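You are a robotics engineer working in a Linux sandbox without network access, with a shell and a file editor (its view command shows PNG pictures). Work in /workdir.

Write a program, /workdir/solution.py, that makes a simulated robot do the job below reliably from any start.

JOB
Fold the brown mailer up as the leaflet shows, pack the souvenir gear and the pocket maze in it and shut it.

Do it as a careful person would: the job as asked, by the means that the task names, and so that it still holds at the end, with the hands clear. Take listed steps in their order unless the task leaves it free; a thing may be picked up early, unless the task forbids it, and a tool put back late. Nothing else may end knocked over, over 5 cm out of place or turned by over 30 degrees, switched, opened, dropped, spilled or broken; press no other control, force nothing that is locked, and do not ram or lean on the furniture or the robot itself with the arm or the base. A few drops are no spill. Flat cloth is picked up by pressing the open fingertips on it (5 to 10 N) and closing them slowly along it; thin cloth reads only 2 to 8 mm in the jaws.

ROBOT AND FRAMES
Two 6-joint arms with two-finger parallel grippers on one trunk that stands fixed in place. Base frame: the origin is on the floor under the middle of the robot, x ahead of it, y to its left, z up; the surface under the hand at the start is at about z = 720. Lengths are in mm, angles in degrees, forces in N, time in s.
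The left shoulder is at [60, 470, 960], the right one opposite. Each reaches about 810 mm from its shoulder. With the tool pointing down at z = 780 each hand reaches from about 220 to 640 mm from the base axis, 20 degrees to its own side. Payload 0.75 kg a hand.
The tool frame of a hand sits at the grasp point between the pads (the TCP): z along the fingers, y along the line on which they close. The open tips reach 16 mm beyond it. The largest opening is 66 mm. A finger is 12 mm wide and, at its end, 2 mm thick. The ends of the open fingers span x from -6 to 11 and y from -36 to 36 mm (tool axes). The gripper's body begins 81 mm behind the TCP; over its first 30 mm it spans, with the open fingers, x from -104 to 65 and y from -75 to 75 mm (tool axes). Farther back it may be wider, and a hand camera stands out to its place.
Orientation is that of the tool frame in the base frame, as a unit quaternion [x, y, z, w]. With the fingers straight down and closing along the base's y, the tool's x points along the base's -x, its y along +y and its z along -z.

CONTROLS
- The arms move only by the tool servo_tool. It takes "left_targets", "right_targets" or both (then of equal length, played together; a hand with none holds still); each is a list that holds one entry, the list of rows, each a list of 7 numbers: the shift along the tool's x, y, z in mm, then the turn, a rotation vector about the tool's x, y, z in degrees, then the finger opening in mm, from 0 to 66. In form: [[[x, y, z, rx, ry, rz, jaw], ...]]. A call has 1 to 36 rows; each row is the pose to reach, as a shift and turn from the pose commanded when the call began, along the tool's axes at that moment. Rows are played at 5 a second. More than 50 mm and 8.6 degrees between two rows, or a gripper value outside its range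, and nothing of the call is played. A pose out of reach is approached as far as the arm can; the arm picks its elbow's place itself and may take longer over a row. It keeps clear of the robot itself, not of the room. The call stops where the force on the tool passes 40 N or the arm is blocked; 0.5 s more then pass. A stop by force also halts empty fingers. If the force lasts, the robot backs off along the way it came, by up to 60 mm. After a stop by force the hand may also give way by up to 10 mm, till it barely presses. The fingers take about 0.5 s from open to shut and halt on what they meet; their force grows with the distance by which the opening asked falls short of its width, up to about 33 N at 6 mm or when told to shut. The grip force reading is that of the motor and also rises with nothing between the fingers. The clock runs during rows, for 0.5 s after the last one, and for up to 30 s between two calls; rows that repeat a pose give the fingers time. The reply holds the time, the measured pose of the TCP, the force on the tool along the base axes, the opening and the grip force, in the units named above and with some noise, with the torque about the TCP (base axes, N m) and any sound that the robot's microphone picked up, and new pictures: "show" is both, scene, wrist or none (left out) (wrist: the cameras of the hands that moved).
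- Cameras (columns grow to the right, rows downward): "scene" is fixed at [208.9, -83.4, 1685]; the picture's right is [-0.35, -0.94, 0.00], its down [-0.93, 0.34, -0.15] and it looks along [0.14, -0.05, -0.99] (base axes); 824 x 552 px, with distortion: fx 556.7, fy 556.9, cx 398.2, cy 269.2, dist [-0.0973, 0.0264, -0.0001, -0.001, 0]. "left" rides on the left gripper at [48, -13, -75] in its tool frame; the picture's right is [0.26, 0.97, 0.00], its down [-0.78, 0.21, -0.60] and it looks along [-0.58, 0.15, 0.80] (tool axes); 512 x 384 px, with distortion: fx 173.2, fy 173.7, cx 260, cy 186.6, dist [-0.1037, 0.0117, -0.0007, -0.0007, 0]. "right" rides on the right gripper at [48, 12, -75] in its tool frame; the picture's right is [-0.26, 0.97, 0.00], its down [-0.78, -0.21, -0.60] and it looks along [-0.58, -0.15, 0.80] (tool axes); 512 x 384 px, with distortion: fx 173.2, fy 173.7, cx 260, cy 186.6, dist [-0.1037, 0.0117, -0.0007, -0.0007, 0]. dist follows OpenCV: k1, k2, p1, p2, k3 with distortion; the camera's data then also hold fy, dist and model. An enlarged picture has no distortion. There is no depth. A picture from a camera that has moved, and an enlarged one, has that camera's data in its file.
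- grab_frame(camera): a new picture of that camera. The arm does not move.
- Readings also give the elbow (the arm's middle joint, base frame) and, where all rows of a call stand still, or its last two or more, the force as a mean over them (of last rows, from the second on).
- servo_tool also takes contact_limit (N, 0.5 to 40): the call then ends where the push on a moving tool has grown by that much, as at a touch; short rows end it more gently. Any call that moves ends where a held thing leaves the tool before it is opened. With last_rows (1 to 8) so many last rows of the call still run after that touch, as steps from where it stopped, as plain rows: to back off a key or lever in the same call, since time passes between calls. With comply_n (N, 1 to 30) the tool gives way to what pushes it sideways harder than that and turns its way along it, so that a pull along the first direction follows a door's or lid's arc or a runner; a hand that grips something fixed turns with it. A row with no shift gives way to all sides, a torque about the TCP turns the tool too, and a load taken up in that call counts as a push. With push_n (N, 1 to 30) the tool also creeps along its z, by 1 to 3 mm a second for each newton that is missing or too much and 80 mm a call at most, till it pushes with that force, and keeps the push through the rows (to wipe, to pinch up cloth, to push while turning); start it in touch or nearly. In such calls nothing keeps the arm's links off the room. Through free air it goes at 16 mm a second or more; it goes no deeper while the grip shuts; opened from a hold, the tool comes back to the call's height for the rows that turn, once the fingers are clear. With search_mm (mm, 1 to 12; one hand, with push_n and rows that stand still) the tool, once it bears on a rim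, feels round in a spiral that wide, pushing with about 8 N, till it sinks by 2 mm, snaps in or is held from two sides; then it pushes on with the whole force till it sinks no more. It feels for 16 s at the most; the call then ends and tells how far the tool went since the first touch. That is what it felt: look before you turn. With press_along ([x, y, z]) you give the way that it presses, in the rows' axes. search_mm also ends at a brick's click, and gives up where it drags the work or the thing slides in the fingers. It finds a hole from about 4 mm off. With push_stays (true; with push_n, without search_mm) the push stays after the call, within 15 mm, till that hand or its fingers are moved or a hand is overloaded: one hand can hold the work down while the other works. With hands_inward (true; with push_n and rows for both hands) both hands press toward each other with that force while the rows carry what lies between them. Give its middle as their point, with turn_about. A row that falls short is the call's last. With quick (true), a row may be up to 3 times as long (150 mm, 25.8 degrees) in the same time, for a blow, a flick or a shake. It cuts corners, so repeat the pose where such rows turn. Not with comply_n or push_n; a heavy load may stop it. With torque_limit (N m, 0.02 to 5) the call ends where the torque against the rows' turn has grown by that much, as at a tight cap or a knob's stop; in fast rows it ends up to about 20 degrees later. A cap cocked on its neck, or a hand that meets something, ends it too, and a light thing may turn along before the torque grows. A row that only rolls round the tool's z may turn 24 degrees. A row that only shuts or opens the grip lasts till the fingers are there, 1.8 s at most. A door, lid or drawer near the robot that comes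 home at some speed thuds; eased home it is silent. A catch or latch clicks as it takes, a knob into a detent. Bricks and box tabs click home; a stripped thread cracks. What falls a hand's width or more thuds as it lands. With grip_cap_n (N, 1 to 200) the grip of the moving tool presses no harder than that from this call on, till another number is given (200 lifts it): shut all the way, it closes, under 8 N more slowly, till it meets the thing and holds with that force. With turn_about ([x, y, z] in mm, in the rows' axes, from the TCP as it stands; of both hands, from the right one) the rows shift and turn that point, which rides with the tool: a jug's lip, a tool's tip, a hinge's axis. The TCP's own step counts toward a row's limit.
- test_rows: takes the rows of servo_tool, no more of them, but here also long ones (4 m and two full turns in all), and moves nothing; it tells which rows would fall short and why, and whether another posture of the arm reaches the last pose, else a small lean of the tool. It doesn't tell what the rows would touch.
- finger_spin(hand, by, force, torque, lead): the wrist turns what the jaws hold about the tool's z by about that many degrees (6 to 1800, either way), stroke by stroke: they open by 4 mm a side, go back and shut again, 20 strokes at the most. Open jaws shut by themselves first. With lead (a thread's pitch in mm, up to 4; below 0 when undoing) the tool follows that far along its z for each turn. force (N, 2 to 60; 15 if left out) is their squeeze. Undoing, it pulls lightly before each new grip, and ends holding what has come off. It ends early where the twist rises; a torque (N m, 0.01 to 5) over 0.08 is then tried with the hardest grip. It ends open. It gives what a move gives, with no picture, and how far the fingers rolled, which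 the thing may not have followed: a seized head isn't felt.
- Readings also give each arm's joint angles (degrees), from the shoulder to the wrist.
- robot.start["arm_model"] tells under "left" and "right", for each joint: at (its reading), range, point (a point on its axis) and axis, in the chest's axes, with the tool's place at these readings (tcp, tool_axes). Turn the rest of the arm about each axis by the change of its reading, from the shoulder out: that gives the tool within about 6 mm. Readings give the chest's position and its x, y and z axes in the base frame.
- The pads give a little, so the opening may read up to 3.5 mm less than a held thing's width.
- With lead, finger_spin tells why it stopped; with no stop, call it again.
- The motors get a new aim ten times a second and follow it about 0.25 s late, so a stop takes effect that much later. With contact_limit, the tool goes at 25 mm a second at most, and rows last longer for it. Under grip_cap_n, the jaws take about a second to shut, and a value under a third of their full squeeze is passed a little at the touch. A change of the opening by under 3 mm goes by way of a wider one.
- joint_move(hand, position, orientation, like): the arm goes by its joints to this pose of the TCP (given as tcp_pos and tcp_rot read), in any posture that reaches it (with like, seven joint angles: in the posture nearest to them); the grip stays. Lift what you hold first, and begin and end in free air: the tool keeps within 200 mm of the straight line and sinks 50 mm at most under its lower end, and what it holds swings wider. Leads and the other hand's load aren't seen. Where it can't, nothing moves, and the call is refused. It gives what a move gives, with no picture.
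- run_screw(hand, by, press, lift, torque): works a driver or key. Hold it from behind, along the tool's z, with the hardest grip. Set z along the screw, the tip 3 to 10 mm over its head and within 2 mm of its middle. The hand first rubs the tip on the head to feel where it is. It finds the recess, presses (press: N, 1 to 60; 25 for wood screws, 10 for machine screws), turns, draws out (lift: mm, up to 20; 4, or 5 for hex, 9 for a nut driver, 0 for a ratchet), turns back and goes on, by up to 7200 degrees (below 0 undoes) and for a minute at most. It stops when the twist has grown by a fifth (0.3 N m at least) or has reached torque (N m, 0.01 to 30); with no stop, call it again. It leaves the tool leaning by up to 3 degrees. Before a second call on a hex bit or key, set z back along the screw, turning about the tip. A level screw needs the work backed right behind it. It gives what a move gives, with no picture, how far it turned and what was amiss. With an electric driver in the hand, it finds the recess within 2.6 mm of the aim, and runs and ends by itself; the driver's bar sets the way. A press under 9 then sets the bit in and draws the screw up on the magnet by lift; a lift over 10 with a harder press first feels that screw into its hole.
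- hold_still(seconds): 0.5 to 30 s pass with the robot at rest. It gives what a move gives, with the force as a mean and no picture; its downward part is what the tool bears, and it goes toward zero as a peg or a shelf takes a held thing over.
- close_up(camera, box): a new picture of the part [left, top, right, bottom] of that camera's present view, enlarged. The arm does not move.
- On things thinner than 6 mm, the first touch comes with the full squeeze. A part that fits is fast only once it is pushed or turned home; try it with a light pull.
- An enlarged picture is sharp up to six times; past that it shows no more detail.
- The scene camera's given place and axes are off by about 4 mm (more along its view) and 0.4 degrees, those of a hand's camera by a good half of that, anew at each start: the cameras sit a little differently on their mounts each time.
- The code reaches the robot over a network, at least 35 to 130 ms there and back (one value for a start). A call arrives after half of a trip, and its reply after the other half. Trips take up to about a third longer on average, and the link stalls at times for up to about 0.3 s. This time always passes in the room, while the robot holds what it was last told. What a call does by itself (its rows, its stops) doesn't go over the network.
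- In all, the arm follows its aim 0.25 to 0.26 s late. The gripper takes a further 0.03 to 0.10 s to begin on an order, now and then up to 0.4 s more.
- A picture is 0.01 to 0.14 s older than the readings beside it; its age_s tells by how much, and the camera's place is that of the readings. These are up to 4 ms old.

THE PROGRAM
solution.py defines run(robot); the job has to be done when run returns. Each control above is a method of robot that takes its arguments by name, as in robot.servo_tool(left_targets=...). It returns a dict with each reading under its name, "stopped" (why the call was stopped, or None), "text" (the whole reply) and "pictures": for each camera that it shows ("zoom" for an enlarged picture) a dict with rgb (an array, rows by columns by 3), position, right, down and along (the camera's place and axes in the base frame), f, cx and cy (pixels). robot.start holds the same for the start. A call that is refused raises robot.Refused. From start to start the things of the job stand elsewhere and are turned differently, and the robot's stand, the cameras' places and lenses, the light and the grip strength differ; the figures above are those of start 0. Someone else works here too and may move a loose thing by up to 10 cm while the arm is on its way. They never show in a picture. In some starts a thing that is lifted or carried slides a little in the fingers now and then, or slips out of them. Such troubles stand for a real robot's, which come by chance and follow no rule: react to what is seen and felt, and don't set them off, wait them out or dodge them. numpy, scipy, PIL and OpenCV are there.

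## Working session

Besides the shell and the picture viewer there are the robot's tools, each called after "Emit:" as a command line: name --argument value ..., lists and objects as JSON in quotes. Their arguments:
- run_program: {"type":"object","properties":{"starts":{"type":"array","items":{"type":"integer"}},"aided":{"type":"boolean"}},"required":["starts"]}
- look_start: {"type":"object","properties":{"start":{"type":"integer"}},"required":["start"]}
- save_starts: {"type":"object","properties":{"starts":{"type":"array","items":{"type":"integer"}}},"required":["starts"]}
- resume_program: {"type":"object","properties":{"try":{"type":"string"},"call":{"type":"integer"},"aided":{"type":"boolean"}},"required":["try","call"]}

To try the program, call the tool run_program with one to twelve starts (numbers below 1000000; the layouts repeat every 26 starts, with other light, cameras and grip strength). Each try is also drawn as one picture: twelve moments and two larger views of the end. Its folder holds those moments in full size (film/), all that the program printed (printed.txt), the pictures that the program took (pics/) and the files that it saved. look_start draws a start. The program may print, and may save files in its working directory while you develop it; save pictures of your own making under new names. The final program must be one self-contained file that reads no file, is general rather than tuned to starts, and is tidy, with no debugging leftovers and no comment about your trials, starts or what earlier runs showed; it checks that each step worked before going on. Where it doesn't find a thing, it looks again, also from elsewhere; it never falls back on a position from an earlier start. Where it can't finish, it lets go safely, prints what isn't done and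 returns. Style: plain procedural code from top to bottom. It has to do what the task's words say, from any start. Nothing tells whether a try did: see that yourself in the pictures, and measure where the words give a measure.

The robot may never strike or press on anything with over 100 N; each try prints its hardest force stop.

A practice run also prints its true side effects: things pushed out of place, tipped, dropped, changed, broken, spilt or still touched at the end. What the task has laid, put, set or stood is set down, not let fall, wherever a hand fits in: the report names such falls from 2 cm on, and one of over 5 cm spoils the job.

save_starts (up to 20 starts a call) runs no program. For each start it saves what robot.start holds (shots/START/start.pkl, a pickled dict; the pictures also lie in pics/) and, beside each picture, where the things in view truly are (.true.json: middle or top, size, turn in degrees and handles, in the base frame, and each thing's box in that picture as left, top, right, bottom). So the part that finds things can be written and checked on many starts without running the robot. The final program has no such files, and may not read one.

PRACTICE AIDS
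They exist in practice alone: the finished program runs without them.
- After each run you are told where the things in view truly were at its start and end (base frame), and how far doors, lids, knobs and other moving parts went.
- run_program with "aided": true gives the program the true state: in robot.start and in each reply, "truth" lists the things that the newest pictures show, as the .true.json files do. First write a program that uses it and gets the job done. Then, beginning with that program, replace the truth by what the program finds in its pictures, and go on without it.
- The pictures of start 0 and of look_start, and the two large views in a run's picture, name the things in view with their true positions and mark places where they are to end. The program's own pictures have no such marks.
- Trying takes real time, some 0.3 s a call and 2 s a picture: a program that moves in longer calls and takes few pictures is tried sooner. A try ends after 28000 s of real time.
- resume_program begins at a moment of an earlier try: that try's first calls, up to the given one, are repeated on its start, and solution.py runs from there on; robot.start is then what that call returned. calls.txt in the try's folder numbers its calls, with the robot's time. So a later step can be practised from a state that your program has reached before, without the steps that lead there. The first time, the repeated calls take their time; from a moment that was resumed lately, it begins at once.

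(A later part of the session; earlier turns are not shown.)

```bash
cd /workdir/dev; cat core.py model.py
```

```text
import cv2
import numpy as np
from scipy.optimize import least_squares
from scipy.spatial.transform import Rotation

S = {}
HANDS = ("left", "right")
SIDE = {"left": -1, "right": 1}
OTHER = {"left": "right", "right": "left"}
TABLE = 720.0


# ---------------------------------------------------------------- poses

def sin(a):
    return np.sin(np.radians(a))


def cos(a):
    return np.cos(np.radians(a))


def rx(a):
    c, s = cos(a), sin(a)
    return np.array([[1, 0, 0], [0, c, -s], [0, s, c]])


def ry(a):
    c, s = cos(a), sin(a)
    return np.array([[c, 0, s], [0, 1, 0], [-s, 0, c]])


def rz(a):
    c, s = cos(a), sin(a)
    return np.array([[c, -s, 0], [s, c, 0], [0, 0, 1]])


def pose(p, R=np.eye(3)):
    T = np.eye(4)
    T[:3, :3] = R
    T[:3, 3] = p
    return T


def inv(T):
    return pose(-T[:3, :3].T @ T[:3, 3], T[:3, :3].T)


def apply(T, P):
    return np.asarray(P, float) @ T[:3, :3].T + T[:3, 3]


def rotvec(R):
    return np.degrees(cv2.Rodrigues(np.ascontiguousarray(R))[0].ravel())


def turn(v):
    return cv2.Rodrigues(np.radians(np.asarray(v, float)))[0]


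def nudge(x):
    return pose(x[:3], turn(x[3:6]))


def unit(v):
    v = np.asarray(v, float)
    return v / np.linalg.norm(v)


def axes(z, y):
    z = unit(z)
    y = unit(np.asarray(y, float) - z * (np.asarray(y, float) @ z))
    return np.stack([np.cross(y, z), y, z], 1)


def blend(A, B, f):
    return pose(A[:3, 3] + (B[:3, 3] - A[:3, 3]) * f, A[:3, :3] @ turn(rotvec(A[:3, :3].T @ B[:3, :3]) * f))


def gap(A, B):
    return np.linalg.norm(A[:3, 3] - B[:3, 3]), np.linalg.norm(rotvec(A[:3, :3].T @ B[:3, :3]))


# ---------------------------------------------------------------- arm model

FLANGE = ry(90)
WRIST = 199.7
LOW = np.array([-170, -100, 12, -168, 3, -168])
HIGH = np.array([170, 68, 172, 168, 121, 168])
GIVE = np.array([0.14, 0.26, 0.14, 0.5, 0.4, 0.5])


def chain(h, q):
    s = SIDE[h]
    shoulder = np.array([60, -470.0 * s, 960])
    R1 = rz(s * q[0])
    R2 = R1 @ ry(q[1])
    R3 = R2 @ ry(q[2] - 90)
    R4 = R3 @ rx(s * q[3])
    R5 = R4 @ ry(q[4])
    R6 = R5 @ rx(s * q[5])
    elbow = shoulder + R2 @ [60, 0, 300]
    wrist = elbow + R3[:, 0] * 300
    points = np.array([shoulder, shoulder, elbow, wrist, wrist, wrist])
    pins = np.array([s * R1[:, 2], R2[:, 1], R3[:, 1], s * R4[:, 0], R5[:, 1], s * R6[:, 0]])
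    return pose(wrist + R6[:, 0] * WRIST, R6 @ FLANGE), points, pins


def forward(h, q):
    return chain(h, q)[0]


def solve(h, T):
    """Joint angles for a tool pose; None if it is out of reach."""
    s = SIDE[h]
    w = T[:3, 3] - WRIST * T[:3, 2] - [60, -470.0 * s, 960]
    r, upper = np.hypot(w[0], w[1]), np.hypot(60, 300)
    d = np.hypot(r, w[2])
    if not 60 < d < upper + 298:
        return None
    q1 = np.degrees(np.arctan2(w[1], w[0]))
    lean = np.degrees(np.arctan2(r, w[2]) - np.arccos((upper ** 2 + d * d - 300 ** 2) / (2 * upper * d)))
    q2 = lean - np.degrees(np.arctan2(60, 300))
    q3 = (np.degrees(np.arctan2(r - upper * sin(lean), w[2] - upper * cos(lean))) - q2) % 360
    W = (rz(q1) @ ry(q2 + q3 - 90)).T @ T[:3, :3] @ FLANGE.T
    q4, q5, q6 = np.arctan2(W[1, 0], -W[2, 0]), np.arccos(np.clip(W[0, 0], -1, 1)), np.arctan2(W[0, 1], W[0, 2])
    return np.r_[s * q1, q2, q3, np.degrees([s * q4, q5, s * q6])]


def leeway(h, T):
    """How far the joints lie from their ends at this pose."""
    q = solve(h, T)
    return -99.0 if q is None else float(min((q - LOW).min(), (HIGH - q).min()))


def reachable(h, T, margin=0.0):
    return leeway(h, T) > margin


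def lead(h, q, way, load):
    """How far each joint's command has to lie off its angle to move it that way: friction, sag and a push downward."""
    T, points, pins = chain(h, q)

    def torque(centre, force, n=6):
        return (np.cross((centre - points) * 1e-3, force) * pins).sum(1) * (np.arange(6) < n)

    g = np.array([0, 0, -9.81])
    weight = (torque((points[1] + points[2]) / 2, 0.8 * g, 2) + torque(0.4 * points[2] + 0.6 * points[3], 0.9 * g, 3)
              + torque(points[3] + 90 * T[:3, 2] - 15 * T[:3, 0], g))
    push = torque(apply(T, load[1]), load[0])
    friction = np.array([0.135, 0.42, 0.235, 0.17, 0.25, 0.22])
    friction += (np.abs(weight) + np.abs(weight - push)) / 2 * [0, 0.085, 0.064, 0.05, 0.2, 0]
    sag = np.array([0.02, -0.38, -0.08, 0, -0.05, 0]) - weight * [0, 0.12, 0.057, 0.9, 0.37, 0.5]
    trim = S["trim"][h]
    return sag + GIVE * push + trim.mean(0) + way * (friction + (trim[0] - trim[1]) / 2)


# ---------------------------------------------------------------- moving

def call(name, **args):
    reply = getattr(S["robot"], name)(**args)
    S["now"].update({k: v for k, v in reply.items() if k != "pictures"})
    return reply


def reading(h):
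    return pose(S["now"][h + "_tcp_pos"], Rotation.from_quat(S["now"][h + "_tcp_rot"]).as_matrix())


def joints(h):
    q = np.delete(np.array(S["now"][h + "_joint angles"], float), 2)
    T, points, pins = chain(h, q)
    J = np.cross(pins, T[:3, 3] - points).T * np.pi / 180
    return q + J.T @ np.linalg.solve(J @ J.T + 2 * np.eye(3), reading(h)[:3, 3] - T[:3, 3])


def tool(h):
    """Where the tool truly is, by the calibrated joints."""
    return forward(h, joints(h) + S["offset"][h])


def jump(h, T):
    """Free move by the joints; it also fixes the commanded pose."""
    q = solve(h, T) - S["offset"][h]
    C = forward(h, q)
    call("joint_move", hand=h, position=C[:3, 3].tolist(),
         orientation=Rotation.from_matrix(C[:3, :3]).as_quat().tolist(), like=np.insert(q, 2, 0).tolist())
    S["command"][h], S["aim"][h], S["way"][h], S["goal"][h] = C, T, np.zeros(6), q


def spaced(first, poses, step, twist=7.0):
    out = []
    for T in poses:
        d, a = gap(first, T)
        n = max(1, int(np.ceil(max(d / step, a / twist) - 1e-6)))
        out += [blend(first, T, (i + 1) / n) for i in range(n)]
        first = T
    return out


def commands(h, path):
    """Commanded poses that take the arm truly along the path; also the joints and ways they end in."""
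    q, way, out, load = joints(h), S["way"][h].copy(), [], S["load"][h]
    if np.any(load[0]) and S["goal"].get(h) is not None:
        q = S["goal"][h]
    for T in path:
        if not reachable(h, T):
            raise Failed(f"a pose is out of the {h} hand's reach")
        goal = solve(h, T) - S["offset"][h]
        if np.abs(goal - q).max() > 60:
            raise Failed(f"the {h} wrist would have to flip")
        moved = np.abs(goal - q) > 0.04
        new = np.where(moved, np.sign(goal - q), way)
        out.append([])
        if new[1] != way[1] and np.abs(goal - q)[:3].max() < 1.5:
            out[-1].append(forward(h, q + lead(h, q, new * 0.8, load)))
        q, way = np.where(moved, goal, q), new
        out[-1].append(forward(h, goal + lead(h, goal, way, load)))
    return out, q, way


def play(paths, jaws=None, rest=0, **options):
    """Runs the hands along their paths, a pose a row. Returns why it stopped, or None."""
    n = max(len(p) for p in paths.values()) + rest
    plans, openings = {}, {}
    for h, path in paths.items():
        jaw = (jaws or {}).get(h, S["jaw"][h])
        openings[h] = [jaw] * n if np.isscalar(jaw) else list(jaw) + [jaw[-1]] * (n - len(jaw))
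        plans[h], S["goal"][h], S["way"][h] = commands(h, list(path) + [path[-1]] * (n - len(path)))
        S["aim"][h] = path[-1]
    rows = {h: [] for h in paths}
    last = {h: S["command"][h] for h in paths}
    for k in range(n):
        for i in range(-max(len(plans[h][k]) for h in paths), 0):
            nxt = {h: plans[h][k][i] if -i <= len(plans[h][k]) else last[h] for h in paths}
            parts = max(int(np.ceil(max(d / 48, a / 8.3, 0.1))) for d, a in (gap(last[h], nxt[h]) for h in paths))
            for h in paths:
                rows[h] += [(blend(last[h], nxt[h], (j + 1) / parts), openings[h][k]) for j in range(parts)]
            last = nxt
    total = len(next(iter(rows.values())))
    show = options.pop("show", None)
    for k in range(0, total, 36):
        args = dict(options)
        for h in paths:
            shifts = [(inv(S["command"][h]) @ T, jaw) for T, jaw in rows[h][k:k + 36]]
            args[h + "_targets"] = [[[*D[:3, 3].tolist(), *rotvec(D[:3, :3]).tolist(), float(jaw)] for D, jaw in shifts]]
            S["command"][h], S["jaw"][h] = rows[h][k:k + 36][-1]
        if show and k + 36 >= total:
            args["show"] = show
        S["reply"] = call("servo_tool", **args)
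        if S["reply"]["stopped"]:
            print("stopped:", S["reply"]["stopped"])  #D
            for h in paths:
                S["command"][h], S["aim"][h], S["way"][h], S["goal"][h] = reading(h), tool(h), np.zeros(6), joints(h)
            return S["reply"]["stopped"]
    return None


def move(h, poses, jaw=None, step=30.0, **options):
    poses = [poses] if isinstance(poses, np.ndarray) else poses
    return play({h: spaced(S["aim"][h], poses, step)}, None if jaw is None else {h: jaw}, **options)


def swing(h, T, jaw=None, **options):
    """Through free air by the joints, so that the wrist never has to flip."""
    if not reachable(h, T):
        raise Failed(f"a pose is out of the {h} hand's reach")
    a, b = solve(h, S["aim"][h]), solve(h, T)
    n = int(np.abs((b - a) / [4, 4, 5, 7, 7, 8]).max()) + 1
    return move(h, [forward(h, a + (b - a) * (i + 1) / n) for i in range(n)], jaw, 45, **options)


def bear(h, newtons, point=(0, 0, 16), aside=(0, 0, 0), **options):
    """Makes the hand press down, and aside, with that point of it from now on."""
    S["load"][h] = (np.array([0, 0, -newtons]) + aside, point)
    return play({h: [S["aim"][h]]}, **options)


def learn(h, gain=0.6):
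    """After a move in free air: trims the leads by what the joints missed."""
    miss = np.clip(S["goal"][h] - joints(h), -0.5, 0.5) * gain
    for row, sign in ((0, 1), (1, -1)):
        S["trim"][h][row] += np.where(S["way"][h] == sign, miss, 0.4 * miss)
    S["trim"][h] = np.clip(S["trim"][h], -0.8, 0.8)


def settle(h, within=0.8, tries=3):
    for _ in range(tries):
        learn(h)
        if gap(tool(h), S["aim"][h])[0] < within:
            return
        play({h: [S["aim"][h]]})


class Failed(Exception):
    pass


def begin(robot):
    S.update(robot=robot, now={k: v for k, v in robot.start.items() if k != "pictures"}, command={}, aim={}, way={}, goal={})
    S["offset"] = {h: np.zeros(6) for h in HANDS}
    S["trim"] = {h: np.zeros((2, 6)) for h in HANDS}
    S["folds"], S["items"] = {}, {}
    S["jaw"] = {h: 66.0 for h in HANDS}
    S["load"] = {h: (np.zeros(3), (0, 0, 16)) for h in HANDS}


# ---------------------------------------------------------------- the mailer
# Its frame: origin under the middle of the floor, u to the right, v toward the lid, w up.

CARD = 2.4


def both_sides(half):
    return half + [(-u, v) for u, v in half[::-1]]


def both_ends(half):
    return half + [(u, -v) for u, v in half[::-1]]


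# name: parent, the way it points when flat, where its crease lies along that way, outline
PANELS = {
    "floor": (None, (0, 0), 0, both_sides([(88.3, -52.4), (88.3, 52.4)])),
    "front": ("floor", (0, -1), 52.4, both_sides([(5.5, -102.3), (9.5, -106.3), (11, -111.8), (85.8, -111.8), (85.8, -52.4)])),
    "back": ("floor", (0, 1), 52.4, both_sides([(85.8, 52.4), (85.8, 111.4)])),
    "lid": ("back", (0, 1), 111.4, both_sides([(78, 111.4), (78, 213)])),
    "tuck": ("lid", (0, 1), 213, both_sides([(72.5, 213), (72.5, 244.5), (70.9, 252.7), (66.2, 259.7), (59.2, 264.4), (51, 266)])),
}
EAR = [(85, 55.5), (128.8, 55.5), (133.1, 59.8), (133.1, 94), (108, 108.3), (85, 109.7)]
SIDE_PANELS = {
    "front ear": ("front", 85, [(u, -v) for u, v in EAR[::-1]]),
    "back ear": ("back", 85, EAR),
    "wing": ("lid", 77, [(77, 114.1), (85, 115.1), (93, 118.4), (102, 124.6), (110.7, 133.6), (120.2, 146), (127, 157.5),
                         (127, 188.6), (77, 207.2)]),
    "outer": ("floor", 88.3, both_ends([(88.3, -54.3), (147.4, -54.3)])),
    "top": ("outer", 147.4, both_ends([(147.4, -50.2), (154.1, -50.2)])),
    "inner": ("top", 154.1, both_ends([(154.1, -50.2), (210.6, -47), (210.6, -38), (213.9, -35.4), (213.9, -19.6), (210.6, -17)])),
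}
for hand, sign in SIDE.items():
    for part, (parent, crease, outline) in SIDE_PANELS.items():
        PANELS[f"{hand} {part}"] = (parent if parent in PANELS else f"{hand} {parent}", (sign, 0), crease,
                                    [(sign * u, v) for u, v in outline[::sign]])


def placed(name, folds):
    """Takes a panel's points from the flat blank to where they are with the creases at these angles."""
    parent, way, crease, _ = PANELS[name]
    if parent is None:
        return np.eye(4)
    pin = np.array([way[0] * crease, way[1] * crease, CARD / 2])
    R = turn(np.array([way[1], -way[0], 0.0]) * folds.get(name, 0.0))
    return placed(parent, folds) @ pose(pin - R @ pin, R)


UPRIGHT = axes([0, 0, -1], [-1, 0, 0])
TIP = (2.5, 0, 16)


def lean(out=0.0, fore=0.0, spin=0.0):
    """A hand's attitude over the mailer's right half: leaning to the right, leaning to the robot, turned about itself."""
    return ry(out) @ rx(fore) @ UPRIGHT @ rz(spin)


def at(h, place, R, point=TIP):
    """The tool pose that puts this point of the hand at a place of the mailer; mirrored for the left hand."""
    T = pose(np.asarray(place, float) - R @ point, R)
    return S["box"] @ np.diag([SIDE[h], 1, 1, 1]) @ T @ np.diag([1, SIDE[h], 1, 1])
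```

```bash
cd /workdir/dev; cat see.py cal.py dbg.py
```

```text
# ---------------------------------------------------------------- seeing the mailer

def edge_samples(outline):
    """Points along a panel's outline, each with the way the edge runs and the way out of the panel."""
    corners = np.array(outline, float)
    hand = np.sign(cv2.contourArea(corners.astype(np.float32), oriented=True))
    rows = []
    for a, b in zip(corners, np.roll(corners, -1, 0)):
        n = int(np.linalg.norm(b - a) / 4)
        way = unit(b - a)
        rows += [[[*(a + (b - a) * (i + 0.5) / n), 0], [*way, 0], [hand * way[1], -hand * way[0], 0]] for i in range(n)]
    return np.array(rows)


def stencil(outline):
    mask = np.zeros((600, 600), np.uint8)
    return cv2.fillPoly(mask, [np.round((np.array(outline) + 300) * 16).astype(np.int32)], 1, shift=4) > 0


EDGES = {name: edge_samples(panel[3]) for name, panel in PANELS.items()}
STENCILS = {name: stencil(panel[3]) for name, panel in PANELS.items()}


def camera_pose(picture):
    return pose(picture["position"], np.stack([picture["right"], picture["down"], picture["along"]], 1))


def project(view, C, P):
    d = (P - C[:3, 3]) @ C[:3, :3]
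    x, y = d[..., 0] / np.maximum(d[..., 2], 1e-3), d[..., 1] / np.maximum(d[..., 2], 1e-3)
    k1, k2, p1, p2, k3 = view["dist"]
    r = np.minimum(x * x + y * y, 7)
    g = 1 + k1 * r + k2 * r * r + k3 * r ** 3
    x, y = x * g + 2 * p1 * x * y + p2 * (r + 2 * x * x), y * g + p1 * (r + 2 * y * y) + 2 * p2 * x * y
    return np.clip(np.stack([view["cx"] + view["f"] * x, view["cy"] + view["fy"] * y], -1), -9999, 9999)


def sample(image, at_pixels):
    pixels = at_pixels.astype(np.float32)
    return cv2.remap(image, pixels[..., 0], pixels[..., 1], cv2.INTER_LINEAR, borderValue=(np.nan,) * 4)


def table_grid(step):
    x, y = np.meshgrid(np.arange(150.0, 720, step), np.arange(-420.0, 400, step), indexing="ij")
    return np.stack([x, y, np.full_like(x, TABLE)], -1)


def viewed(picture, C):
    """A picture with its camera's place and with how much each pixel looks like card, gear or maze."""
    view = {"f": picture["f"], "fy": picture.get("fy", picture["f"]), "cx": picture["cx"], "cy": picture["cy"],
            "dist": picture.get("dist", [0] * 5), "C": C}
    view["rgb"] = picture["rgb"]  #D
    rgb = picture["rgb"].astype(np.float32)
    light = cv2.blur(rgb.mean(2), (5, 5))
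    dark = light < 0.27 * np.percentile(light, 85)
    table = sample(cv2.blur(rgb, (3, 3)), project(view, C, table_grid(10)[9:42, 26:])).reshape(-1, 3) + 5
    table = table[table.mean(1) > 0.4 * np.percentile(light, 85)]
    if len(table) > 20:
        warmth = table[:, 0] / table[:, 2]
        table = table[warmth < np.percentile(warmth, 8) + 0.08]
        rgb /= np.clip(np.median(table / table.mean(1)[:, None], 0), 0.88, 1.12).astype(np.float32)
    red, green, blue = np.moveaxis(rgb, 2, 0)
    view["souvenir gear"] = ((green - red) / (green + 25) > 0.11) & (green > blue) & (light > 20)
    view["pocket maze"] = (red - green - np.abs(green - blue)) / (red + 25) > 0.14
    hidden = cv2.dilate(cv2.erode(dark.astype(np.uint8), np.ones((3, 3))), np.ones((11, 11)))
    hidden |= cv2.dilate((view["souvenir gear"] | view["pocket maze"]).astype(np.uint8), np.ones((5, 5)))
    view["tan"] = np.where(hidden, np.nan, cv2.GaussianBlur(red - blue, (0, 0), 0.7))
    view["card"] = np.where(hidden, np.nan, cv2.GaussianBlur(np.clip((red - blue) / (light + 20) * 5.5, 0, 1), (0, 0), 1.5))
    return view


def covered(eye, points, frames):
    """Whether the rays from the eye through these points meet one of the panels."""
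    hit = np.zeros(len(points), bool)
    for name, F in frames.items():
        start, ways = apply(inv(F), eye), (points - eye) @ F[:3, :3]
        far = (CARD / 2 - start[2]) / np.where(ways[:, 2] == 0, 1e-9, ways[:, 2])
        cells = np.clip(np.round(start[:2] + far[:, None] * ways[:, :2] + 300), 0, 599).astype(int)
        hit |= (far > 0) & STENCILS[name][cells[:, 1], cells[:, 0]]
    return hit


def frames_of(box, folds):
    return {name: box @ placed(name, folds) for name in PANELS}


def silhouette(view, C, frames):
    """The samples of the mailer's outline in a view: their panels' points, and in the room a step of one pixel outward."""
    eye, own, places, steps = C[:3, 3], {}, [], []
    for name, F in frames.items():
        own[name] = EDGES[name][:, 0] + [0, 0, CARD * (apply(inv(F), eye)[2] > CARD / 2)]
        P = apply(F, own[name])
        across = np.cross(EDGES[name][:, 1] @ F[:3, :3].T, P - eye)
        across /= np.linalg.norm(across, axis=1)[:, None]
        outward = (across * (EDGES[name][:, 2] @ F[:3, :3].T)).sum(1)
        places.append(P)
        steps.append(across * (np.sign(outward) * (np.abs(outward) > 0.15) * np.abs((P - eye) @ C[:3, 2]) / view["f"])[:, None])
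    places, steps = np.vstack(places), np.vstack(steps)
    pixels = project(view, C, places)
    keep = steps.any(1) & (pixels > 4).all(1) & (pixels < np.array(view["tan"].shape[::-1]) - 5).all(1)
    for n in (3, 7):
        keep[keep] = ~covered(eye, (places + n * steps)[keep], frames)
    split = np.split(keep, np.cumsum([len(p) for p in own.values()])[:-1])
    return {name: own[name][k] for name, k in zip(own, split)}, places[keep], steps[keep]


def fit(views, box, folds, doubt, slack=(0.6, 0.25), radii=(10, 7, 5, 3, 2, 2)):
    """Lays the model's outline on the card's edges in the views.

    doubt tells how far the place, the turn and each named crease may be off, slack the same for the cameras.
    Returns the box's pose, the folds, the cameras, the share of the outline that was found, and the information matrix.
    """
    names = [name for name in doubt if name in PANELS]
    sigma = np.r_[doubt["place"], doubt["place"], doubt["turn"], [doubt[name] for name in names], np.tile(np.repeat(slack, 3), len(views))]

    def state(x):
        cameras = [view["C"] @ nudge(c) for view, c in zip(views, x[3 + len(names):].reshape(-1, 6))]
        return box @ pose([x[0], x[1], 0], rz(x[2])), {**folds, **{n: folds.get(n, 0) + d for n, d in zip(names, x[3:])}}, cameras

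    def pixels(x, owns):
        B, angles, cameras = state(x)
        frames = frames_of(B, angles)
        return np.vstack([project(view, C, np.vstack([apply(frames[name], P) for name, P in own.items()]))
                          for view, C, own in zip(views, cameras, owns)])

    x = np.zeros(len(sigma))
    for radius in radii:
        B, angles, cameras = state(x)
        owns, normals, profiles = [], [], []
        along = np.arange(-radius, radius + 0.01, 0.25)
        for view, C in zip(views, cameras):
            own, places, steps = silhouette(view, C, frames_of(B, angles))
            owns.append(own)
            if len(places):
                uv = project(view, C, places)
                way = project(view, C, places + steps) - uv
                normals.append(way / np.linalg.norm(way, axis=1)[:, None])
                line = uv[:, None] + normals[-1][:, None] * along[:, None]
                profiles.append(sample(view["tan"], line - 0.6 * normals[-1][:, None]) - sample(view["tan"], line + 0.6 * normals[-1][:, None]))
        if not profiles:
            return box, folds, cameras, 0.0, None
        normal, profile = np.vstack(normals), np.vstack(profiles)
        clear = np.isfinite(profile[:, np.abs(along) <= 2]).all(1)
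        profile = np.nan_to_num(profile)
        best = (profile * (1 - 0.4 * (along / radius) ** 2)).argmax(1)
        found = clear & (profile.max(1) > 4) & (best > 0) & (best < len(along) - 1)
        here = pixels(x, owns)
        J = np.stack([((pixels(x + 0.01 * e, owns) - here) * normal).sum(1) / 0.01 for e in np.eye(len(x))], 1)
        step = np.zeros(len(x))
        for spread in (radius, radius / 2, radius / 3, radius / 4, radius / 4):
            weight = found / (1 + ((along[best] - J @ step) / spread) ** 2) / 0.7 ** 2
            H = (J.T * weight) @ J + np.diag(sigma ** -2.0)
            step = np.linalg.solve(H, (J.T * weight) @ along[best] - x / sigma ** 2)
        x += step
    good = found & (np.abs(along[best] - J @ step) < 1.0)
    return *state(x), good.sum() / max(clear.sum(), 40), H


def search(views, box, folds, reach, twist):
    """The mailer's pose, within this reach and twist, at which it covers the most card and leaves the least beside it."""
    frames = frames_of(np.eye(4), folds)
    inside = np.vstack([apply(F, (EDGES[name][::7, 0] * 0.7 + EDGES[name][:, 0].mean(0) * 0.3)) for name, F in frames.items()])
    for stride in (12, 3):
        shifts = np.arange(-reach, reach + 1, stride)
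        shifts = np.stack(np.meshgrid(shifts, shifts, [0]), -1).reshape(-1, 1, 3)
        turns = np.arange(-twist, twist + 0.1, stride / 2.5)
        score = np.zeros((len(turns), len(shifts)))
        for view in views:
            _, rim, steps = silhouette(view, view["C"], frames_of(box, folds))
            outside = apply(inv(box), rim + 12 * steps / np.linalg.norm(steps, axis=1)[:, None])[::3]
            for points, sign in ((inside, 1), (outside, -1)):
                for i, a in enumerate(turns if len(points) else []):
                    card = sample(view["card"], project(view, view["C"], apply(box @ pose([0, 0, 0], rz(a)), points) + shifts))
                    score[i] += sign * np.nan_to_num(card - 0.4).mean(1)
        i, j = np.unravel_index(score.argmax(), score.shape)
        box, reach, twist = pose(shifts[j, 0]) @ box @ pose([0, 0, 0], rz(turns[i])), 12, 4.8
    return box


def spot(view, name, near=None):
    """The middle of the gear or the maze where the view shows it whole, else None."""
    pixels = project(view, view["C"], table_grid(1)[:, :720] + [0, 0, 9])
    mask = (sample(view[name].astype(np.float32), pixels) > 0.5).astype(np.uint8)
    best = None
    for outline in cv2.findContours(cv2.morphologyEx(mask, cv2.MORPH_CLOSE, np.ones((5, 5))), cv2.RETR_EXTERNAL, cv2.CHAIN_APPROX_SIMPLE)[0]:
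        (column, row), sides, _ = cv2.minAreaRect(outline)
        hull = cv2.moments(cv2.convexHull(outline))
        if min(sides) > 49 and max(sides) < 115 and hull["m00"] > 1950:
            middle = np.array([hull["m01"] / hull["m00"] + 150, hull["m10"] / hull["m00"] - 420])
            if best is None or (near is not None and np.linalg.norm(middle - near) < np.linalg.norm(best - near)):
                best = middle
    return best


# ---------------------------------------------------------------- calibrating the arms on the flat blank

DOWN = axes([0, 0, -1], [0, 1, 0])
SIGHTS = ((40, 130, 840, 10, 0, 0), (70, 60, 810, 35, 0, -70), (110, 40, 830, 5, -20, -80),
          (60, 20, 800, 45, -10, 10), (30, 90, 810, 40, 10, 80), (90, 110, 830, 10, -15, 70))


def rough_view(camera):
    picture = call("grab_frame", camera=camera)["pictures"][camera]
    return viewed(picture, camera_pose(picture))


def find_blank(cameras):
    S["box"] = search([rough_view(camera) for camera in cameras], pose([340, 60, TABLE], rz(-90)), {}, 204, 72)


def straightened(view):
    """The camera's place, turned by some degrees so that the blank's outline lies on the card's edge."""
    _, rim, steps = silhouette(view, view["C"], frames_of(S["box"], {}))
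    tries = [view["C"] @ nudge([0, 0, 0, a, b, c]) for a in range(-7, 8) for b in range(-7, 8) for c in range(-4, 5, 2)]
    both = np.stack([rim - 3 * steps, rim + 3 * steps])
    return max(tries, key=lambda C: np.nansum(-np.diff(sample(view["card"], project(view, C, both)), axis=0))) if len(rim) else view["C"]


def sight_blank(h):
    """For several postures: the joints, the camera's mount, the camera's place over the blank, and how sure that is."""
    side, sights = SIDE[h], []
    for x, y, z, tilt, pitch, spin in SIGHTS:
        T = pose([S["box"][0, 3] + x, S["box"][1, 3] - side * y, z], rx(side * tilt) @ ry(pitch) @ DOWN @ rz(side * spin))
        for _ in range(40):
            if solve(h, T) is None or solve(h, T)[2] < 45:
                T[1, 3] -= side * 10
        swing(h, T, jaw=66, rest=1)
        learn(h, 0.4)
        view = rough_view(h)
        mount, view["C"] = inv(reading(h)) @ view["C"], straightened(view)
        _, _, (C,), share, H = fit([view], S["box"], {}, {"place": 1e-3, "turn": 1e-3}, (15, 5), (8, 6, 4, 3, 2, 2))
        print(round(share, 2), end=" ")  #D
        if share > 0.7:
            spread = np.linalg.inv(H[3:, 3:]) + np.diag([0.15] * 3 + [0.04] * 3) ** 2
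            sights.append((joints(h), mount, inv(S["box"]) @ C, np.linalg.cholesky(np.linalg.inv(spread)).T))
    swing(h, pose([300, -330 * side, 900], DOWN))
    return sights


def calibrate():
    """Finds the joints' offsets, the cameras' mounts and the blank's pose that agree with all sights."""
    sights = {h: sight_blank(h) for h in HANDS}
    if min(len(sights[h]) for h in HANDS) < 4:
        return False
    sigma = np.r_[[0.7, 0.3, 0.3, 3, 1.5, 2.5, 2, 2, 2, 0.25, 0.25, 0.25] * 2, 20, 20, 5]

    def parts(x):
        offsets = {h: x[12 * i:12 * i + 6] for i, h in enumerate(HANDS)}
        mounts = {h: sights[h][0][1] @ nudge(x[12 * i + 6:12 * i + 12]) for i, h in enumerate(HANDS)}
        return offsets, mounts, S["box"] @ pose([x[24], x[25], 0], rz(x[26]))

    def misses(x):
        offsets, mounts, box = parts(x)
        rows = [x / sigma]
        for h in HANDS:
            for q, _, C, weight in sights[h]:
                D = inv(box @ C) @ forward(h, q + offsets[h]) @ mounts[h]
                rows.append(weight @ np.r_[D[:3, 3], rotvec(D[:3, :3])])
        return np.concatenate(rows)

    best = least_squares(misses, np.zeros(27), method="lm")
    print("calib", np.sqrt(np.mean(best.fun[27:] ** 2)), best.x, parts(best.x)[2][:2, 3])  #D
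    if np.sqrt(np.mean(best.fun[27:] ** 2)) > 3.5:
        return False
    S["offset"], S["mount"], S["box"] = parts(best.x)
    S["aim"] = {h: tool(h) for h in HANDS}
    return True


def get_bearings():
    for cameras in (["scene"], ["scene"], ["scene", *HANDS]):
        for h in HANDS:
            jump(h, pose([300, -380 * SIDE[h], 950], DOWN))
        find_blank(cameras)
        if calibrate():
            return
    raise Failed("the flat mailer was not found")


def snapshot(h):
    return viewed(call("grab_frame", camera=h)["pictures"][h], tool(h) @ S["mount"][h])


def observe(h, doubts=(), options=({},)):
    """Updates the mailer's pose and the doubted creases from the hand's camera, trying each option for the creases."""
    views, doubt = [snapshot(h)], {"place": 8, "turn": 3, **dict(doubts)}
    guesses = [{**S["folds"], **option} for option in options]
    fits = [fit(views, S["box"], folds, doubt) for folds in guesses]
    if max(f[3] for f in fits) < 0.7:
        fits += [fit(views, search(views, S["box"], folds, 120, 34), folds, doubt) for folds in guesses]
    box, folds, _, share, _ = max(fits, key=lambda f: f[3])
    dbg_fit(h, box, folds, [f[3] for f in fits], doubt)  #D
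    if share > 0.55:
        S["box"], S["folds"] = box, folds
    return share > 0.55


import pickle, os
np.set_printoptions(precision=1, suppress=True, linewidth=200)
_call = call
def call(name, **args):
    r = _call(name, **args); S['n'] = S.get('n', 0) + 1
    if 'truth' in r:
        S.setdefault('true', {}).update({t['name'].replace('brown mailer ', ''): t for t in r['truth']})
    if r.get('text') and any(k in r['text'] for k in ('click', 'thud', 'short', 'reach', 'heard', 'sound')): print('TEXT', S['n'], [l for l in r['text'].split('\n') if any(k in l for k in ('click', 'thud', 'short', 'reach', 'heard', 'sound'))])
    return r
def mark(tag):
    tr()
    print('MARK', tag, 'call', S['n'], 't', S['now']['time'])
    pickle.dump({k: v for k, v in S.items() if k not in ('robot', 'reply')}, open(f"state_{S['n']}.pkl", 'wb'))
def restore(robot, run, n):
    import glob
    S.update(pickle.load(open(glob.glob(f'/workdir/runs/{run}*/state_{n}.pkl')[0], 'rb'))); S['robot'] = robot
    S['load'] = {h: (l[0] * np.ones(3), l[1]) for h, l in S['load'].items()}
def err(h, tag='', off=(2.5, 0, 16)):
    M = inv(S['box']); A = M @ tool(h); B = M @ S['aim'][h]; off = np.array(off) * [1, SIDE[h], 1]
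    print(tag, h[0], 'tip', apply(A, off), 'err', apply(A, off) - apply(B, off), 'rot', rotvec(A[:3, :3] @ B[:3, :3].T), 'F', M[:3, :3] @ S['now'][h + '_contact_force'], 'w', S['now'][h + '_grip_width'], S['now'][h + '_grip_force'])
def truth(tag='', cams=('scene',)):
    S['true'] = {}
    for cam in cams: call('grab_frame', camera=cam)
    tr(tag)
def tr(tag=''):
    d = S.get('true', {}); m = d.get('brown mailer', {})
    print(tag, 'TRUTH', m.get('centre'), m.get('yaw'), m.get('tilt'), ' '.join(''.join(w[0] for w in k.split()) + '=%.1f' % v['now'] for k, v in sorted(d.items()) if 'now' in v and abs(v['now']) > 2 and not k.startswith(S.get('mute', '#'))))
    S['seen'] = {k: d[k].get('centre') for k in ('souvenir gear', 'pocket maze') if k in d}
    S['true'] = {}
def st(h, tag):
    tr('%s j%.1f g%.1f F%s' % (tag, S['now'][h + '_grip_width'], S['now'][h + '_grip_force'], S['box'][:3, :3].T @ S['now'][h + '_contact_force']))
def dbg_fit(h, box, folds, share, doubt):
    D = inv(S['box']) @ box
    print('  fit', h, ' '.join('%.2f' % x for x in share), box[:2, 3], '%.1f' % np.degrees(np.arctan2(box[1, 0], box[0, 0])), 'moved', D[:2, 3], ' '.join(''.join(w[0] for w in k.split()) + '=%.1f' % folds[k] for k in doubt if k in PANELS))
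```

```bash
cd /workdir/dev; cat act.py fold.py
```

```text
# ---------------------------------------------------------------- basic acts

def lifted(T, up=0.0, back=0.0):
    return pose([0, 0, up]) @ T @ pose([0, 0, -back])


def sided(h, point):
    return np.array(point) * [1, SIDE[h], 1]


def width(h):
    return S["now"][h + "_grip_width"]


def grip(h, jaw, newtons=200):
    """Moves the fingers alone."""
    S["jaw"][h] = jaw
    call("servo_tool", **{h + "_targets": [[[0] * 6 + [jaw]] * 5]}, grip_cap_n=newtons)


def rest(h):
    """Takes a hand to its own side, high above the table."""
    T = pose([320, -300 * SIDE[h], 920], rx(15 * SIDE[h]) @ DOWN)
    swing(h, T)
    jump(h, T)


def survey(h, doubts=(), options=({},)):
    """Looks at the whole mailer from the hand's side, and from elsewhere if it is not made out."""
    for place, R in (((150, -20, 150), lean(20, 0, -90)), ((190, -70, 190), lean(25, 0, -75)), ((200, 0, 110), lean(30, 0, -90))):
        T = at(h, place, R)
        if reachable(h, T, 5):
            swing(h, T, jaw=66, rest=1)
            if observe(h, doubts, options):
                tr("survey")  #D
                return
    raise Failed("the mailer was not made out")


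def hover(h, over, jaw, doubts=()):
    """Takes the hand to a pose over the mailer and looks from there, till the mailer is where it was expected."""
    for _ in range(4):
        T = over()
        swing(h, T, jaw=jaw, rest=1)
        learn(h)
        if not observe(h, doubts):
            move(h, lifted(T, 60))
            survey(h, doubts)
        elif gap(T, over())[0] < 15:
            return
    raise Failed("the mailer was not made out")


def press(h, T, newtons):
    """Sets the shut fingertips on the card and leans on it."""
    swing(h, lifted(T, 25, 50), jaw=0)
    move(h, lifted(T, 9))
    learn(h)
    move(h, T, step=3)
    bear(h, newtons, TIP)


def unpress(h):
    bear(h, 0)
    move(h, [lifted(S["aim"][h], 10), lifted(S["aim"][h], 25, 50)], step=15)


def glide(goal):
    """The mailer's poses on its way to this one."""
    distance, angle = gap(S["box"], goal)
    n = int(np.ceil(max(distance / 8, angle / 3, 2)))
    return [blend(S["box"], goal, i / n) for i in range(n + 1)]


def drag(goal, places, least_lean):
    """Slides the mailer to this pose under a fingertip of each hand, set on the best of these places."""
    paths = {}
    for h in HANDS:
        choices = []
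        for u, v in places:
            tips = [apply(box, [u * SIDE[h], v, CARD]) for box in glide(goal)]
            for out in range(least_lean, 50, 5):
                R = rx(out * SIDE[h]) @ DOWN
                path = [pose(tip - R @ TIP, R) for tip in tips]
                if all(reachable(h, lifted(T, up), 14) for T in path for up in (0, 60)):
                    under = [tips[0][:2] - [0, SIDE[h] * out * k] for k in (0, 0.5, 1, 1.5, 2, 2.5)]
                    room = min(np.linalg.norm(item - p) for item in S["items"].values() for p in under)
                    choices.append((3 * min(room, 55) - out - len(choices), path))
                    break
        if not choices:
            raise Failed(f"the mailer is out of the {h} hand's reach")
        paths[h] = max(choices, key=lambda choice: choice[0])[1]
    for h in HANDS:
        press(h, paths[h][0], 10)
    play({h: paths[h][1:] for h in HANDS})
    for h in HANDS:
        bear(h, 0)
    for h in HANDS:
        unpress(h)
    S["box"] = goal


def pry(h, pivot, way, span, roll):
    """Lifts a flat flap: one fingertip holds the card down beside the crease, the other grips the flap's edge, and the hand rolls."""
    upright = lean(0, 0, 90 * way[1])
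    side = np.sign(upright[:2, 1] @ way)
    wide = min(66.0, span + 5)
    level = -np.degrees(CARD / wide) - 0.2
    tip = sided(h, (2.5, -side * wide / 2, 16))

    def rolled(angle, jaw, height=CARD):
        return at(h, [*pivot, height], turn([way[1] * angle, -way[0] * angle, 0]) @ upright, (2.5, -side * jaw / 2, 16))

    swing(h, rolled(level, wide, 100), jaw=wide)
    hover(h, lambda: rolled(level, wide, 45), wide)
    move(h, rolled(level, wide, 9), step=12)
    settle(h)
    move(h, rolled(level, wide), step=3)
    bear(h, 22, tip)
    move(h, rolled(level, span), jaw=span - 15, grip_cap_n=7, rest=3)
    st(h, "shut")  #D
    bear(h, 24, tip, -3 * S["box"][:3, :2] @ [way[0] * SIDE[h], way[1]])
    move(h, rolled(level + 0.7, span), grip_cap_n=13, rest=1)
    play({h: [rolled(a, span - 2) for a in np.r_[np.arange(level + 1.3, 1, 0.6), np.arange(1.5, roll + 0.1, 1.5)]]})
    st(h, "rolled")  #D
    play({h: [rolled(a, span - 2) for a in np.linspace(roll - 3, 0.45 * roll, 6)]})
    S["load"][h] = (np.array([0, 0, -8.0]), tip)
    move(h, rolled(0.45 * roll, wide), jaw=wide, grip_cap_n=200, rest=1)
    bear(h, 0)
    move(h, [lifted(S["aim"][h], 0, 15), lifted(S["aim"][h], 70, 15)], step=12)


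# ---------------------------------------------------------------- the gear and the maze

ITEMS = ("souvenir gear", "pocket maze")
PARKING = (np.array([505.0, -62]), np.array([490.0, -128]))


def find_item(name):
    """Looks with the scene camera, then with the right hand's from several places."""
    for place in (None, (270, -130, 880), (420, -130, 870), (300, -260, 880), (360, -30, 900)):
        if place is not None:
            swing("right", pose(place, DOWN), jaw=66, rest=1)
        middle = spot(rough_view("scene") if place is None else snapshot("right"), name, S["items"].get(name))
        if middle is not None:
            S["items"][name] = middle
            print("found", name, middle, place)  #D
            return
    raise Failed(f"the {name} was not found")


def gripping(h, place, pitch, turned=False):
    """The pose that grips a thing lying at this place, the hand leaning toward its shoulder; turned, it faces as for packing."""
    R = rz(np.degrees(np.arctan2(place[1] + 470 * SIDE[h], place[0] - 60))) @ ry(-pitch) @ DOWN
    if turned:
        R = S["box"][:3, :3] @ lean(0, pitch, 180)
    return pose([*place, TABLE + 8 + 4 * sin(pitch)] - R @ TIP, R)


def easiest(places):
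    """The hand and the lean that reach all these places with the most ease."""
    ease, h, pitch = max((min(16, *(leeway(h, lifted(gripping(h, place, pitch), up)) for place in places for up in (0, 25)))
                          - pitch / 20 - (h == "left"), h, pitch) for h in HANDS for pitch in range(0, 49, 2))
    if ease < 0:
        raise Failed("a thing lies out of reach")
    return h, pitch


def holds(h):
    return 45 < width(h) < 61


def pick(h, name, pitch, turned=False):
    """Takes the gear or the maze just off the table. False if it lay elsewhere or was not gripped."""
    place = S["items"][name]
    swing(h, lifted(gripping(h, place, pitch, turned), 15, 70), jaw=66, rest=1)
    learn(h)
    middle = spot(snapshot(h), name, place)
    print("pick", name, h, pitch, place, middle, S.get("true", {}).get(name, {}).get("centre"))  #D
    if middle is None:
        rest(h)
        find_item(name)
        return False
    S["items"][name] = middle
    T = gripping(h, middle, pitch, turned)
    if np.linalg.norm(middle - place) > 12 or not reachable(h, lifted(T, 22), 3) or not reachable(h, T, 3):
        return False
    move(h, lifted(T, 12, 10), step=15)
    settle(h)
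    if not move(h, T, step=6, contact_limit=18):
        grip(h, 0)
        st(h, "gripped")  #D
        if holds(h) and not move(h, lifted(T, 18), step=8) and holds(h):
            return True
    let_go(h)
    return False


def let_go(h):
    grip(h, 66)
    move(h, [lifted(S["aim"][h], 12, 10), lifted(S["aim"][h], 15, 70)], rest=1)


def carry(name, way):
    """Carries the gear or the maze low over the table along these places and sets it down at the last."""
    for _ in range(8):
        if np.linalg.norm(S["items"][name] - way[-1]) < 12:
            return
        h, pitch = easiest([S["items"][name], *way])
        if not pick(h, name, pitch):
            continue
        if not move(h, [lifted(gripping(h, place, pitch), 18) for place in way], step=20) and holds(h):
            move(h, lifted(gripping(h, way[-1], pitch), -1), step=6)
            S["items"][name] = way[-1]
        let_go(h)
        middle = spot(snapshot(h), name, way[-1])
        print("carried", name, middle)  #D
        if h == "left" or middle is None:
            rest(h)
        if middle is None:
            find_item(name)
        else:
            S["items"][name] = middle
    raise Failed(f"the {name} could not be moved")


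def room_beside(place, boxes):
    """How far a place lies from the flat blank at any of these poses."""
    return min(-cv2.pointPolygonTest(np.float32(panel[3]), apply(inv(box), [*place, TABLE])[:2].tolist(), True)
               for box in boxes for panel in PANELS.values())


def parked(name):
    return min(np.linalg.norm(S["items"][name] - place) for place in PARKING) < 12


def park(boxes):
    """Sets the gear and the maze down behind the right side, at places that the blank at these poses leaves free."""
    for _ in ITEMS:
        moves = [(np.linalg.norm(S["items"][name] - place), name, place) for name, other in (ITEMS, ITEMS[::-1]) for place in PARKING
                 if not parked(name) and np.linalg.norm(S["items"][other] - place) > 60 and room_beside(place, boxes) > 32]
        if moves:
            _, name, place = min(moves, key=lambda m: m[0])
            carry(name, [place])


# ---------------------------------------------------------------- folding

FLAT_PLACE = pose([297, 110, TABLE], rz(-90))
WORK_PLACE = pose([355, 30, TABLE], rz(-90))


def fold(name):
    return S["folds"].get(name, 0.0)


def on(name, angle, point):
    """Where a point of a panel on the mailer's right half lies with its crease at this angle."""
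    return apply(placed(name, {name: angle}), point)


def repeat(act, done, what, tries=3):
    for _ in range(tries):
        if done():
            return
        act()
    if not done():
        raise Failed(what)


def near(goal):
    distance, angle = gap(S["box"], goal)
    return distance < 12 and angle < 4


def lay_out():
    park(glide(FLAT_PLACE))
    riding = {name: apply(inv(S["box"]), [*place, TABLE]) for name, place in S["items"].items() if room_beside(place, [S["box"]]) < 0}
    drag(FLAT_PLACE, ((125, 30), (125, -25), (185, 20), (185, -20), (55, 160)), 0)
    S["items"].update({name: apply(FLAT_PLACE, place)[:2] for name, place in riding.items()})
    rest("right")
    survey("left")
    rest("left")


def pry_wing():
    pry("left", (69, 173), (1, 0), 58, 34)
    survey("left", {"left wing": 10}, [{"left wing": 14}])


def lift_back():
    """Forks under the raised wing and swings the back wall up, with the lid on it."""
    def fork(angle, u, r, tilt, under):
        return at("left", on("back", angle, [u, 52.4 + r, -under]), rx(angle / 2) @ lean(tilt), (2.5, -33, 16))

    swing("left", lifted(fork(0, 150, 118, 57, -5), 90), jaw=66)
    hover("left", lambda: fork(0, 150, 118, 57, -30), 66)
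    press("right", at("right", [68, -34, CARD], lean(45, 5)), 24)
    move("left", fork(0, 145, 118, 57, -15))
    settle("left")
    move("left", [fork(0, 136, 118, 57, -3.5), fork(0, 100, 118, 57, -3.5), fork(6, 92, 115, 60, -2), fork(12, 82, 112, 62, 1),
                  fork(20, 72, 110, 66, 1)], step=6)
    move("left", [fork(a, 72, 110, np.interp(a, [20, 45], [66, 83]), 0) for a in np.r_[24:109:4, 104:55:-6]])
    move("left", lifted(S["aim"]["left"], 0, 100))
    unpress("right")
    rest("right")
    survey("left", {"back": 12, "left wing": 3}, [{"back": 50}, {"back": 0}])


def centre():
    drag(WORK_PLACE, ((130, -10),), 30)
    rest("right")
    survey("left", {"back": 5})


def pry_side(h):
    rest(OTHER[h])
    pry(h, (149, 0), (1, 0), 61.6, 35)
    survey(h, {f"{h} inner": 10}, [{f"{h} inner": 13}])


def pry_front():
    rest("right")
    pry("left", (50, -49.5), (0, -1), 62, 34)
    survey("left", {"front": 10}, [{"front": 13}])


def hold(h):
    press(h, at(h, [138, -5, CARD], lean(42)), 22)


def raise_front():
    """Leads the front wall's edge round with a pad, far enough for it to spring back to upright."""
    def pad(angle, inset=0.0):
        deep = np.interp(angle, [80, 100], [0, 9])
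        R = rx(np.interp(angle, [70, 130], [8, 0])) @ lean(0, 0, -90)
        return at("left", on("front", angle, [50, -111.8 + deep + inset, 0]), R, (2.5, 33, 7 + deep))

    def beside():
        return pose(S["box"][:3, 1] * -7) @ pad(fold("front"))

    press("right", at("right", [66, 25, CARD], lean(42)), 24)
    swing("left", lifted(beside(), 60), jaw=66)
    hover("left", lambda: lifted(beside(), 25), 66, {"front": 3})
    first = fold("front")
    move("left", beside(), step=15)
    settle("left")
    move("left", pad(first, 5 * (first < 50)), step=3)
    st("left", "touch"); err("left")  #D
    play({"left": [pad(a, np.interp(a, [20, 50, 80], [6, 6, 0]) * (first < 50)) for a in np.arange(first + 2, 84, 3)]
          + [pad(a) for a in range(86, 151, 4)]})
    st("left", "top")  #D
    call("hold_still", seconds=6)
    play({"left": [pad(a) for a in range(146, 75, -5)]})
    move("left", lifted(S["aim"]["left"], 50))
    unpress("right")
    rest("right")
    survey("left", {"front": 12, "back": 3}, [{"front": 83}, {"front": 14}])


def push_back(h, last, seconds):
    """Leads the lid, and with it the back wall, forward to this angle with the fingertips; past upright they work on the wall itself."""
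    def rod(angle, u=66, off=3):
        yaw, tilt, spin = (np.interp(angle, [40, 70, 100, 148], v) for v in ([6, 16, 20, 0], [66, 60, 55, 45], [-30, 10, 45, 45]))
        return at(h, on("back", angle, [u, np.interp(angle, [95, 135], [155, 103]), -off]), rz(yaw) @ lean(tilt, 0, spin))

    first = fold("back")
    swing(h, lifted(rod(first, 165, 16), 60), jaw=0)
    move(h, [rod(first, 160, 16), rod(first, 66, 16)], step=14)
    play({h: [rod(a) for a in np.r_[first:last:3, last]]})
    if last > 135:
        err(h)  #D
        bear(h, 5)
    truth("top", ("scene", h)); err(h)  #D
    call("hold_still", seconds=seconds)
    S["load"][h] = (np.zeros(3), TIP)
    play({h: [rod(a) for a in np.arange(last - 4, 70, -4)]})
    move(h, rod(75, 165, 20))


def raise_back():
    """Takes the back wall far enough over for it to spring back to upright."""
    hold("right")
    push_back("left", 153, 8)
    unpress("right")
    rest("right")
    survey("left", {"front": 8, "back": 12, "lid": 4}, [{"back": 88, "lid": 3, "front": 76}, {}])


def fold_ear(h, end):
    """Leads an ear round with the fingertips, low down so that its wall stays up."""
    name, sign = f"{h} {end} ear", 1 if end == "back" else -1

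    def tip(angle, off=0.0):
        F = placed(f"right {end} ear", {end: fold(end), f"right {end} ear": angle})
        place = apply(F, [125, sign * 66, -off - 2 - 4 * abs(F[1, 2])])
        if end == "front":
            return at(h, place, rz(np.interp(angle, [90, 140], [0, 8])) @ lean(45, 0, np.interp(angle, [90, 120], [0, 30])))
        return at(h, place, rz(np.interp(angle, [0, 60], [-5, -16])) @ lean(45, 0, np.interp(angle, [60, 110], [-35, 0])))

    first = fold(name)
    swing(h, lifted(tip(first, 14), 0, 90), jaw=0)
    move(h, tip(first, 14), step=15)
    learn(h)
    play({h: [tip(a) for a in np.arange(first - 8, 143, 4.5)]})
    st(h, "top")  #D
    call("hold_still", seconds=5)
    play({h: [tip(a) for a in range(136, 74, -7)]})
    move(h, lifted(S["aim"][h], 10, 70))
    S["folds"][name] = 82


def fold_ears(h):
    survey(h, {"front": 3, "back": 3})
    hold(OTHER[h])
    for end in ("front", "back"):
        fold_ear(h, end)
    unpress(OTHER[h])
    survey(h, {"front": 4, "back": 4})
```

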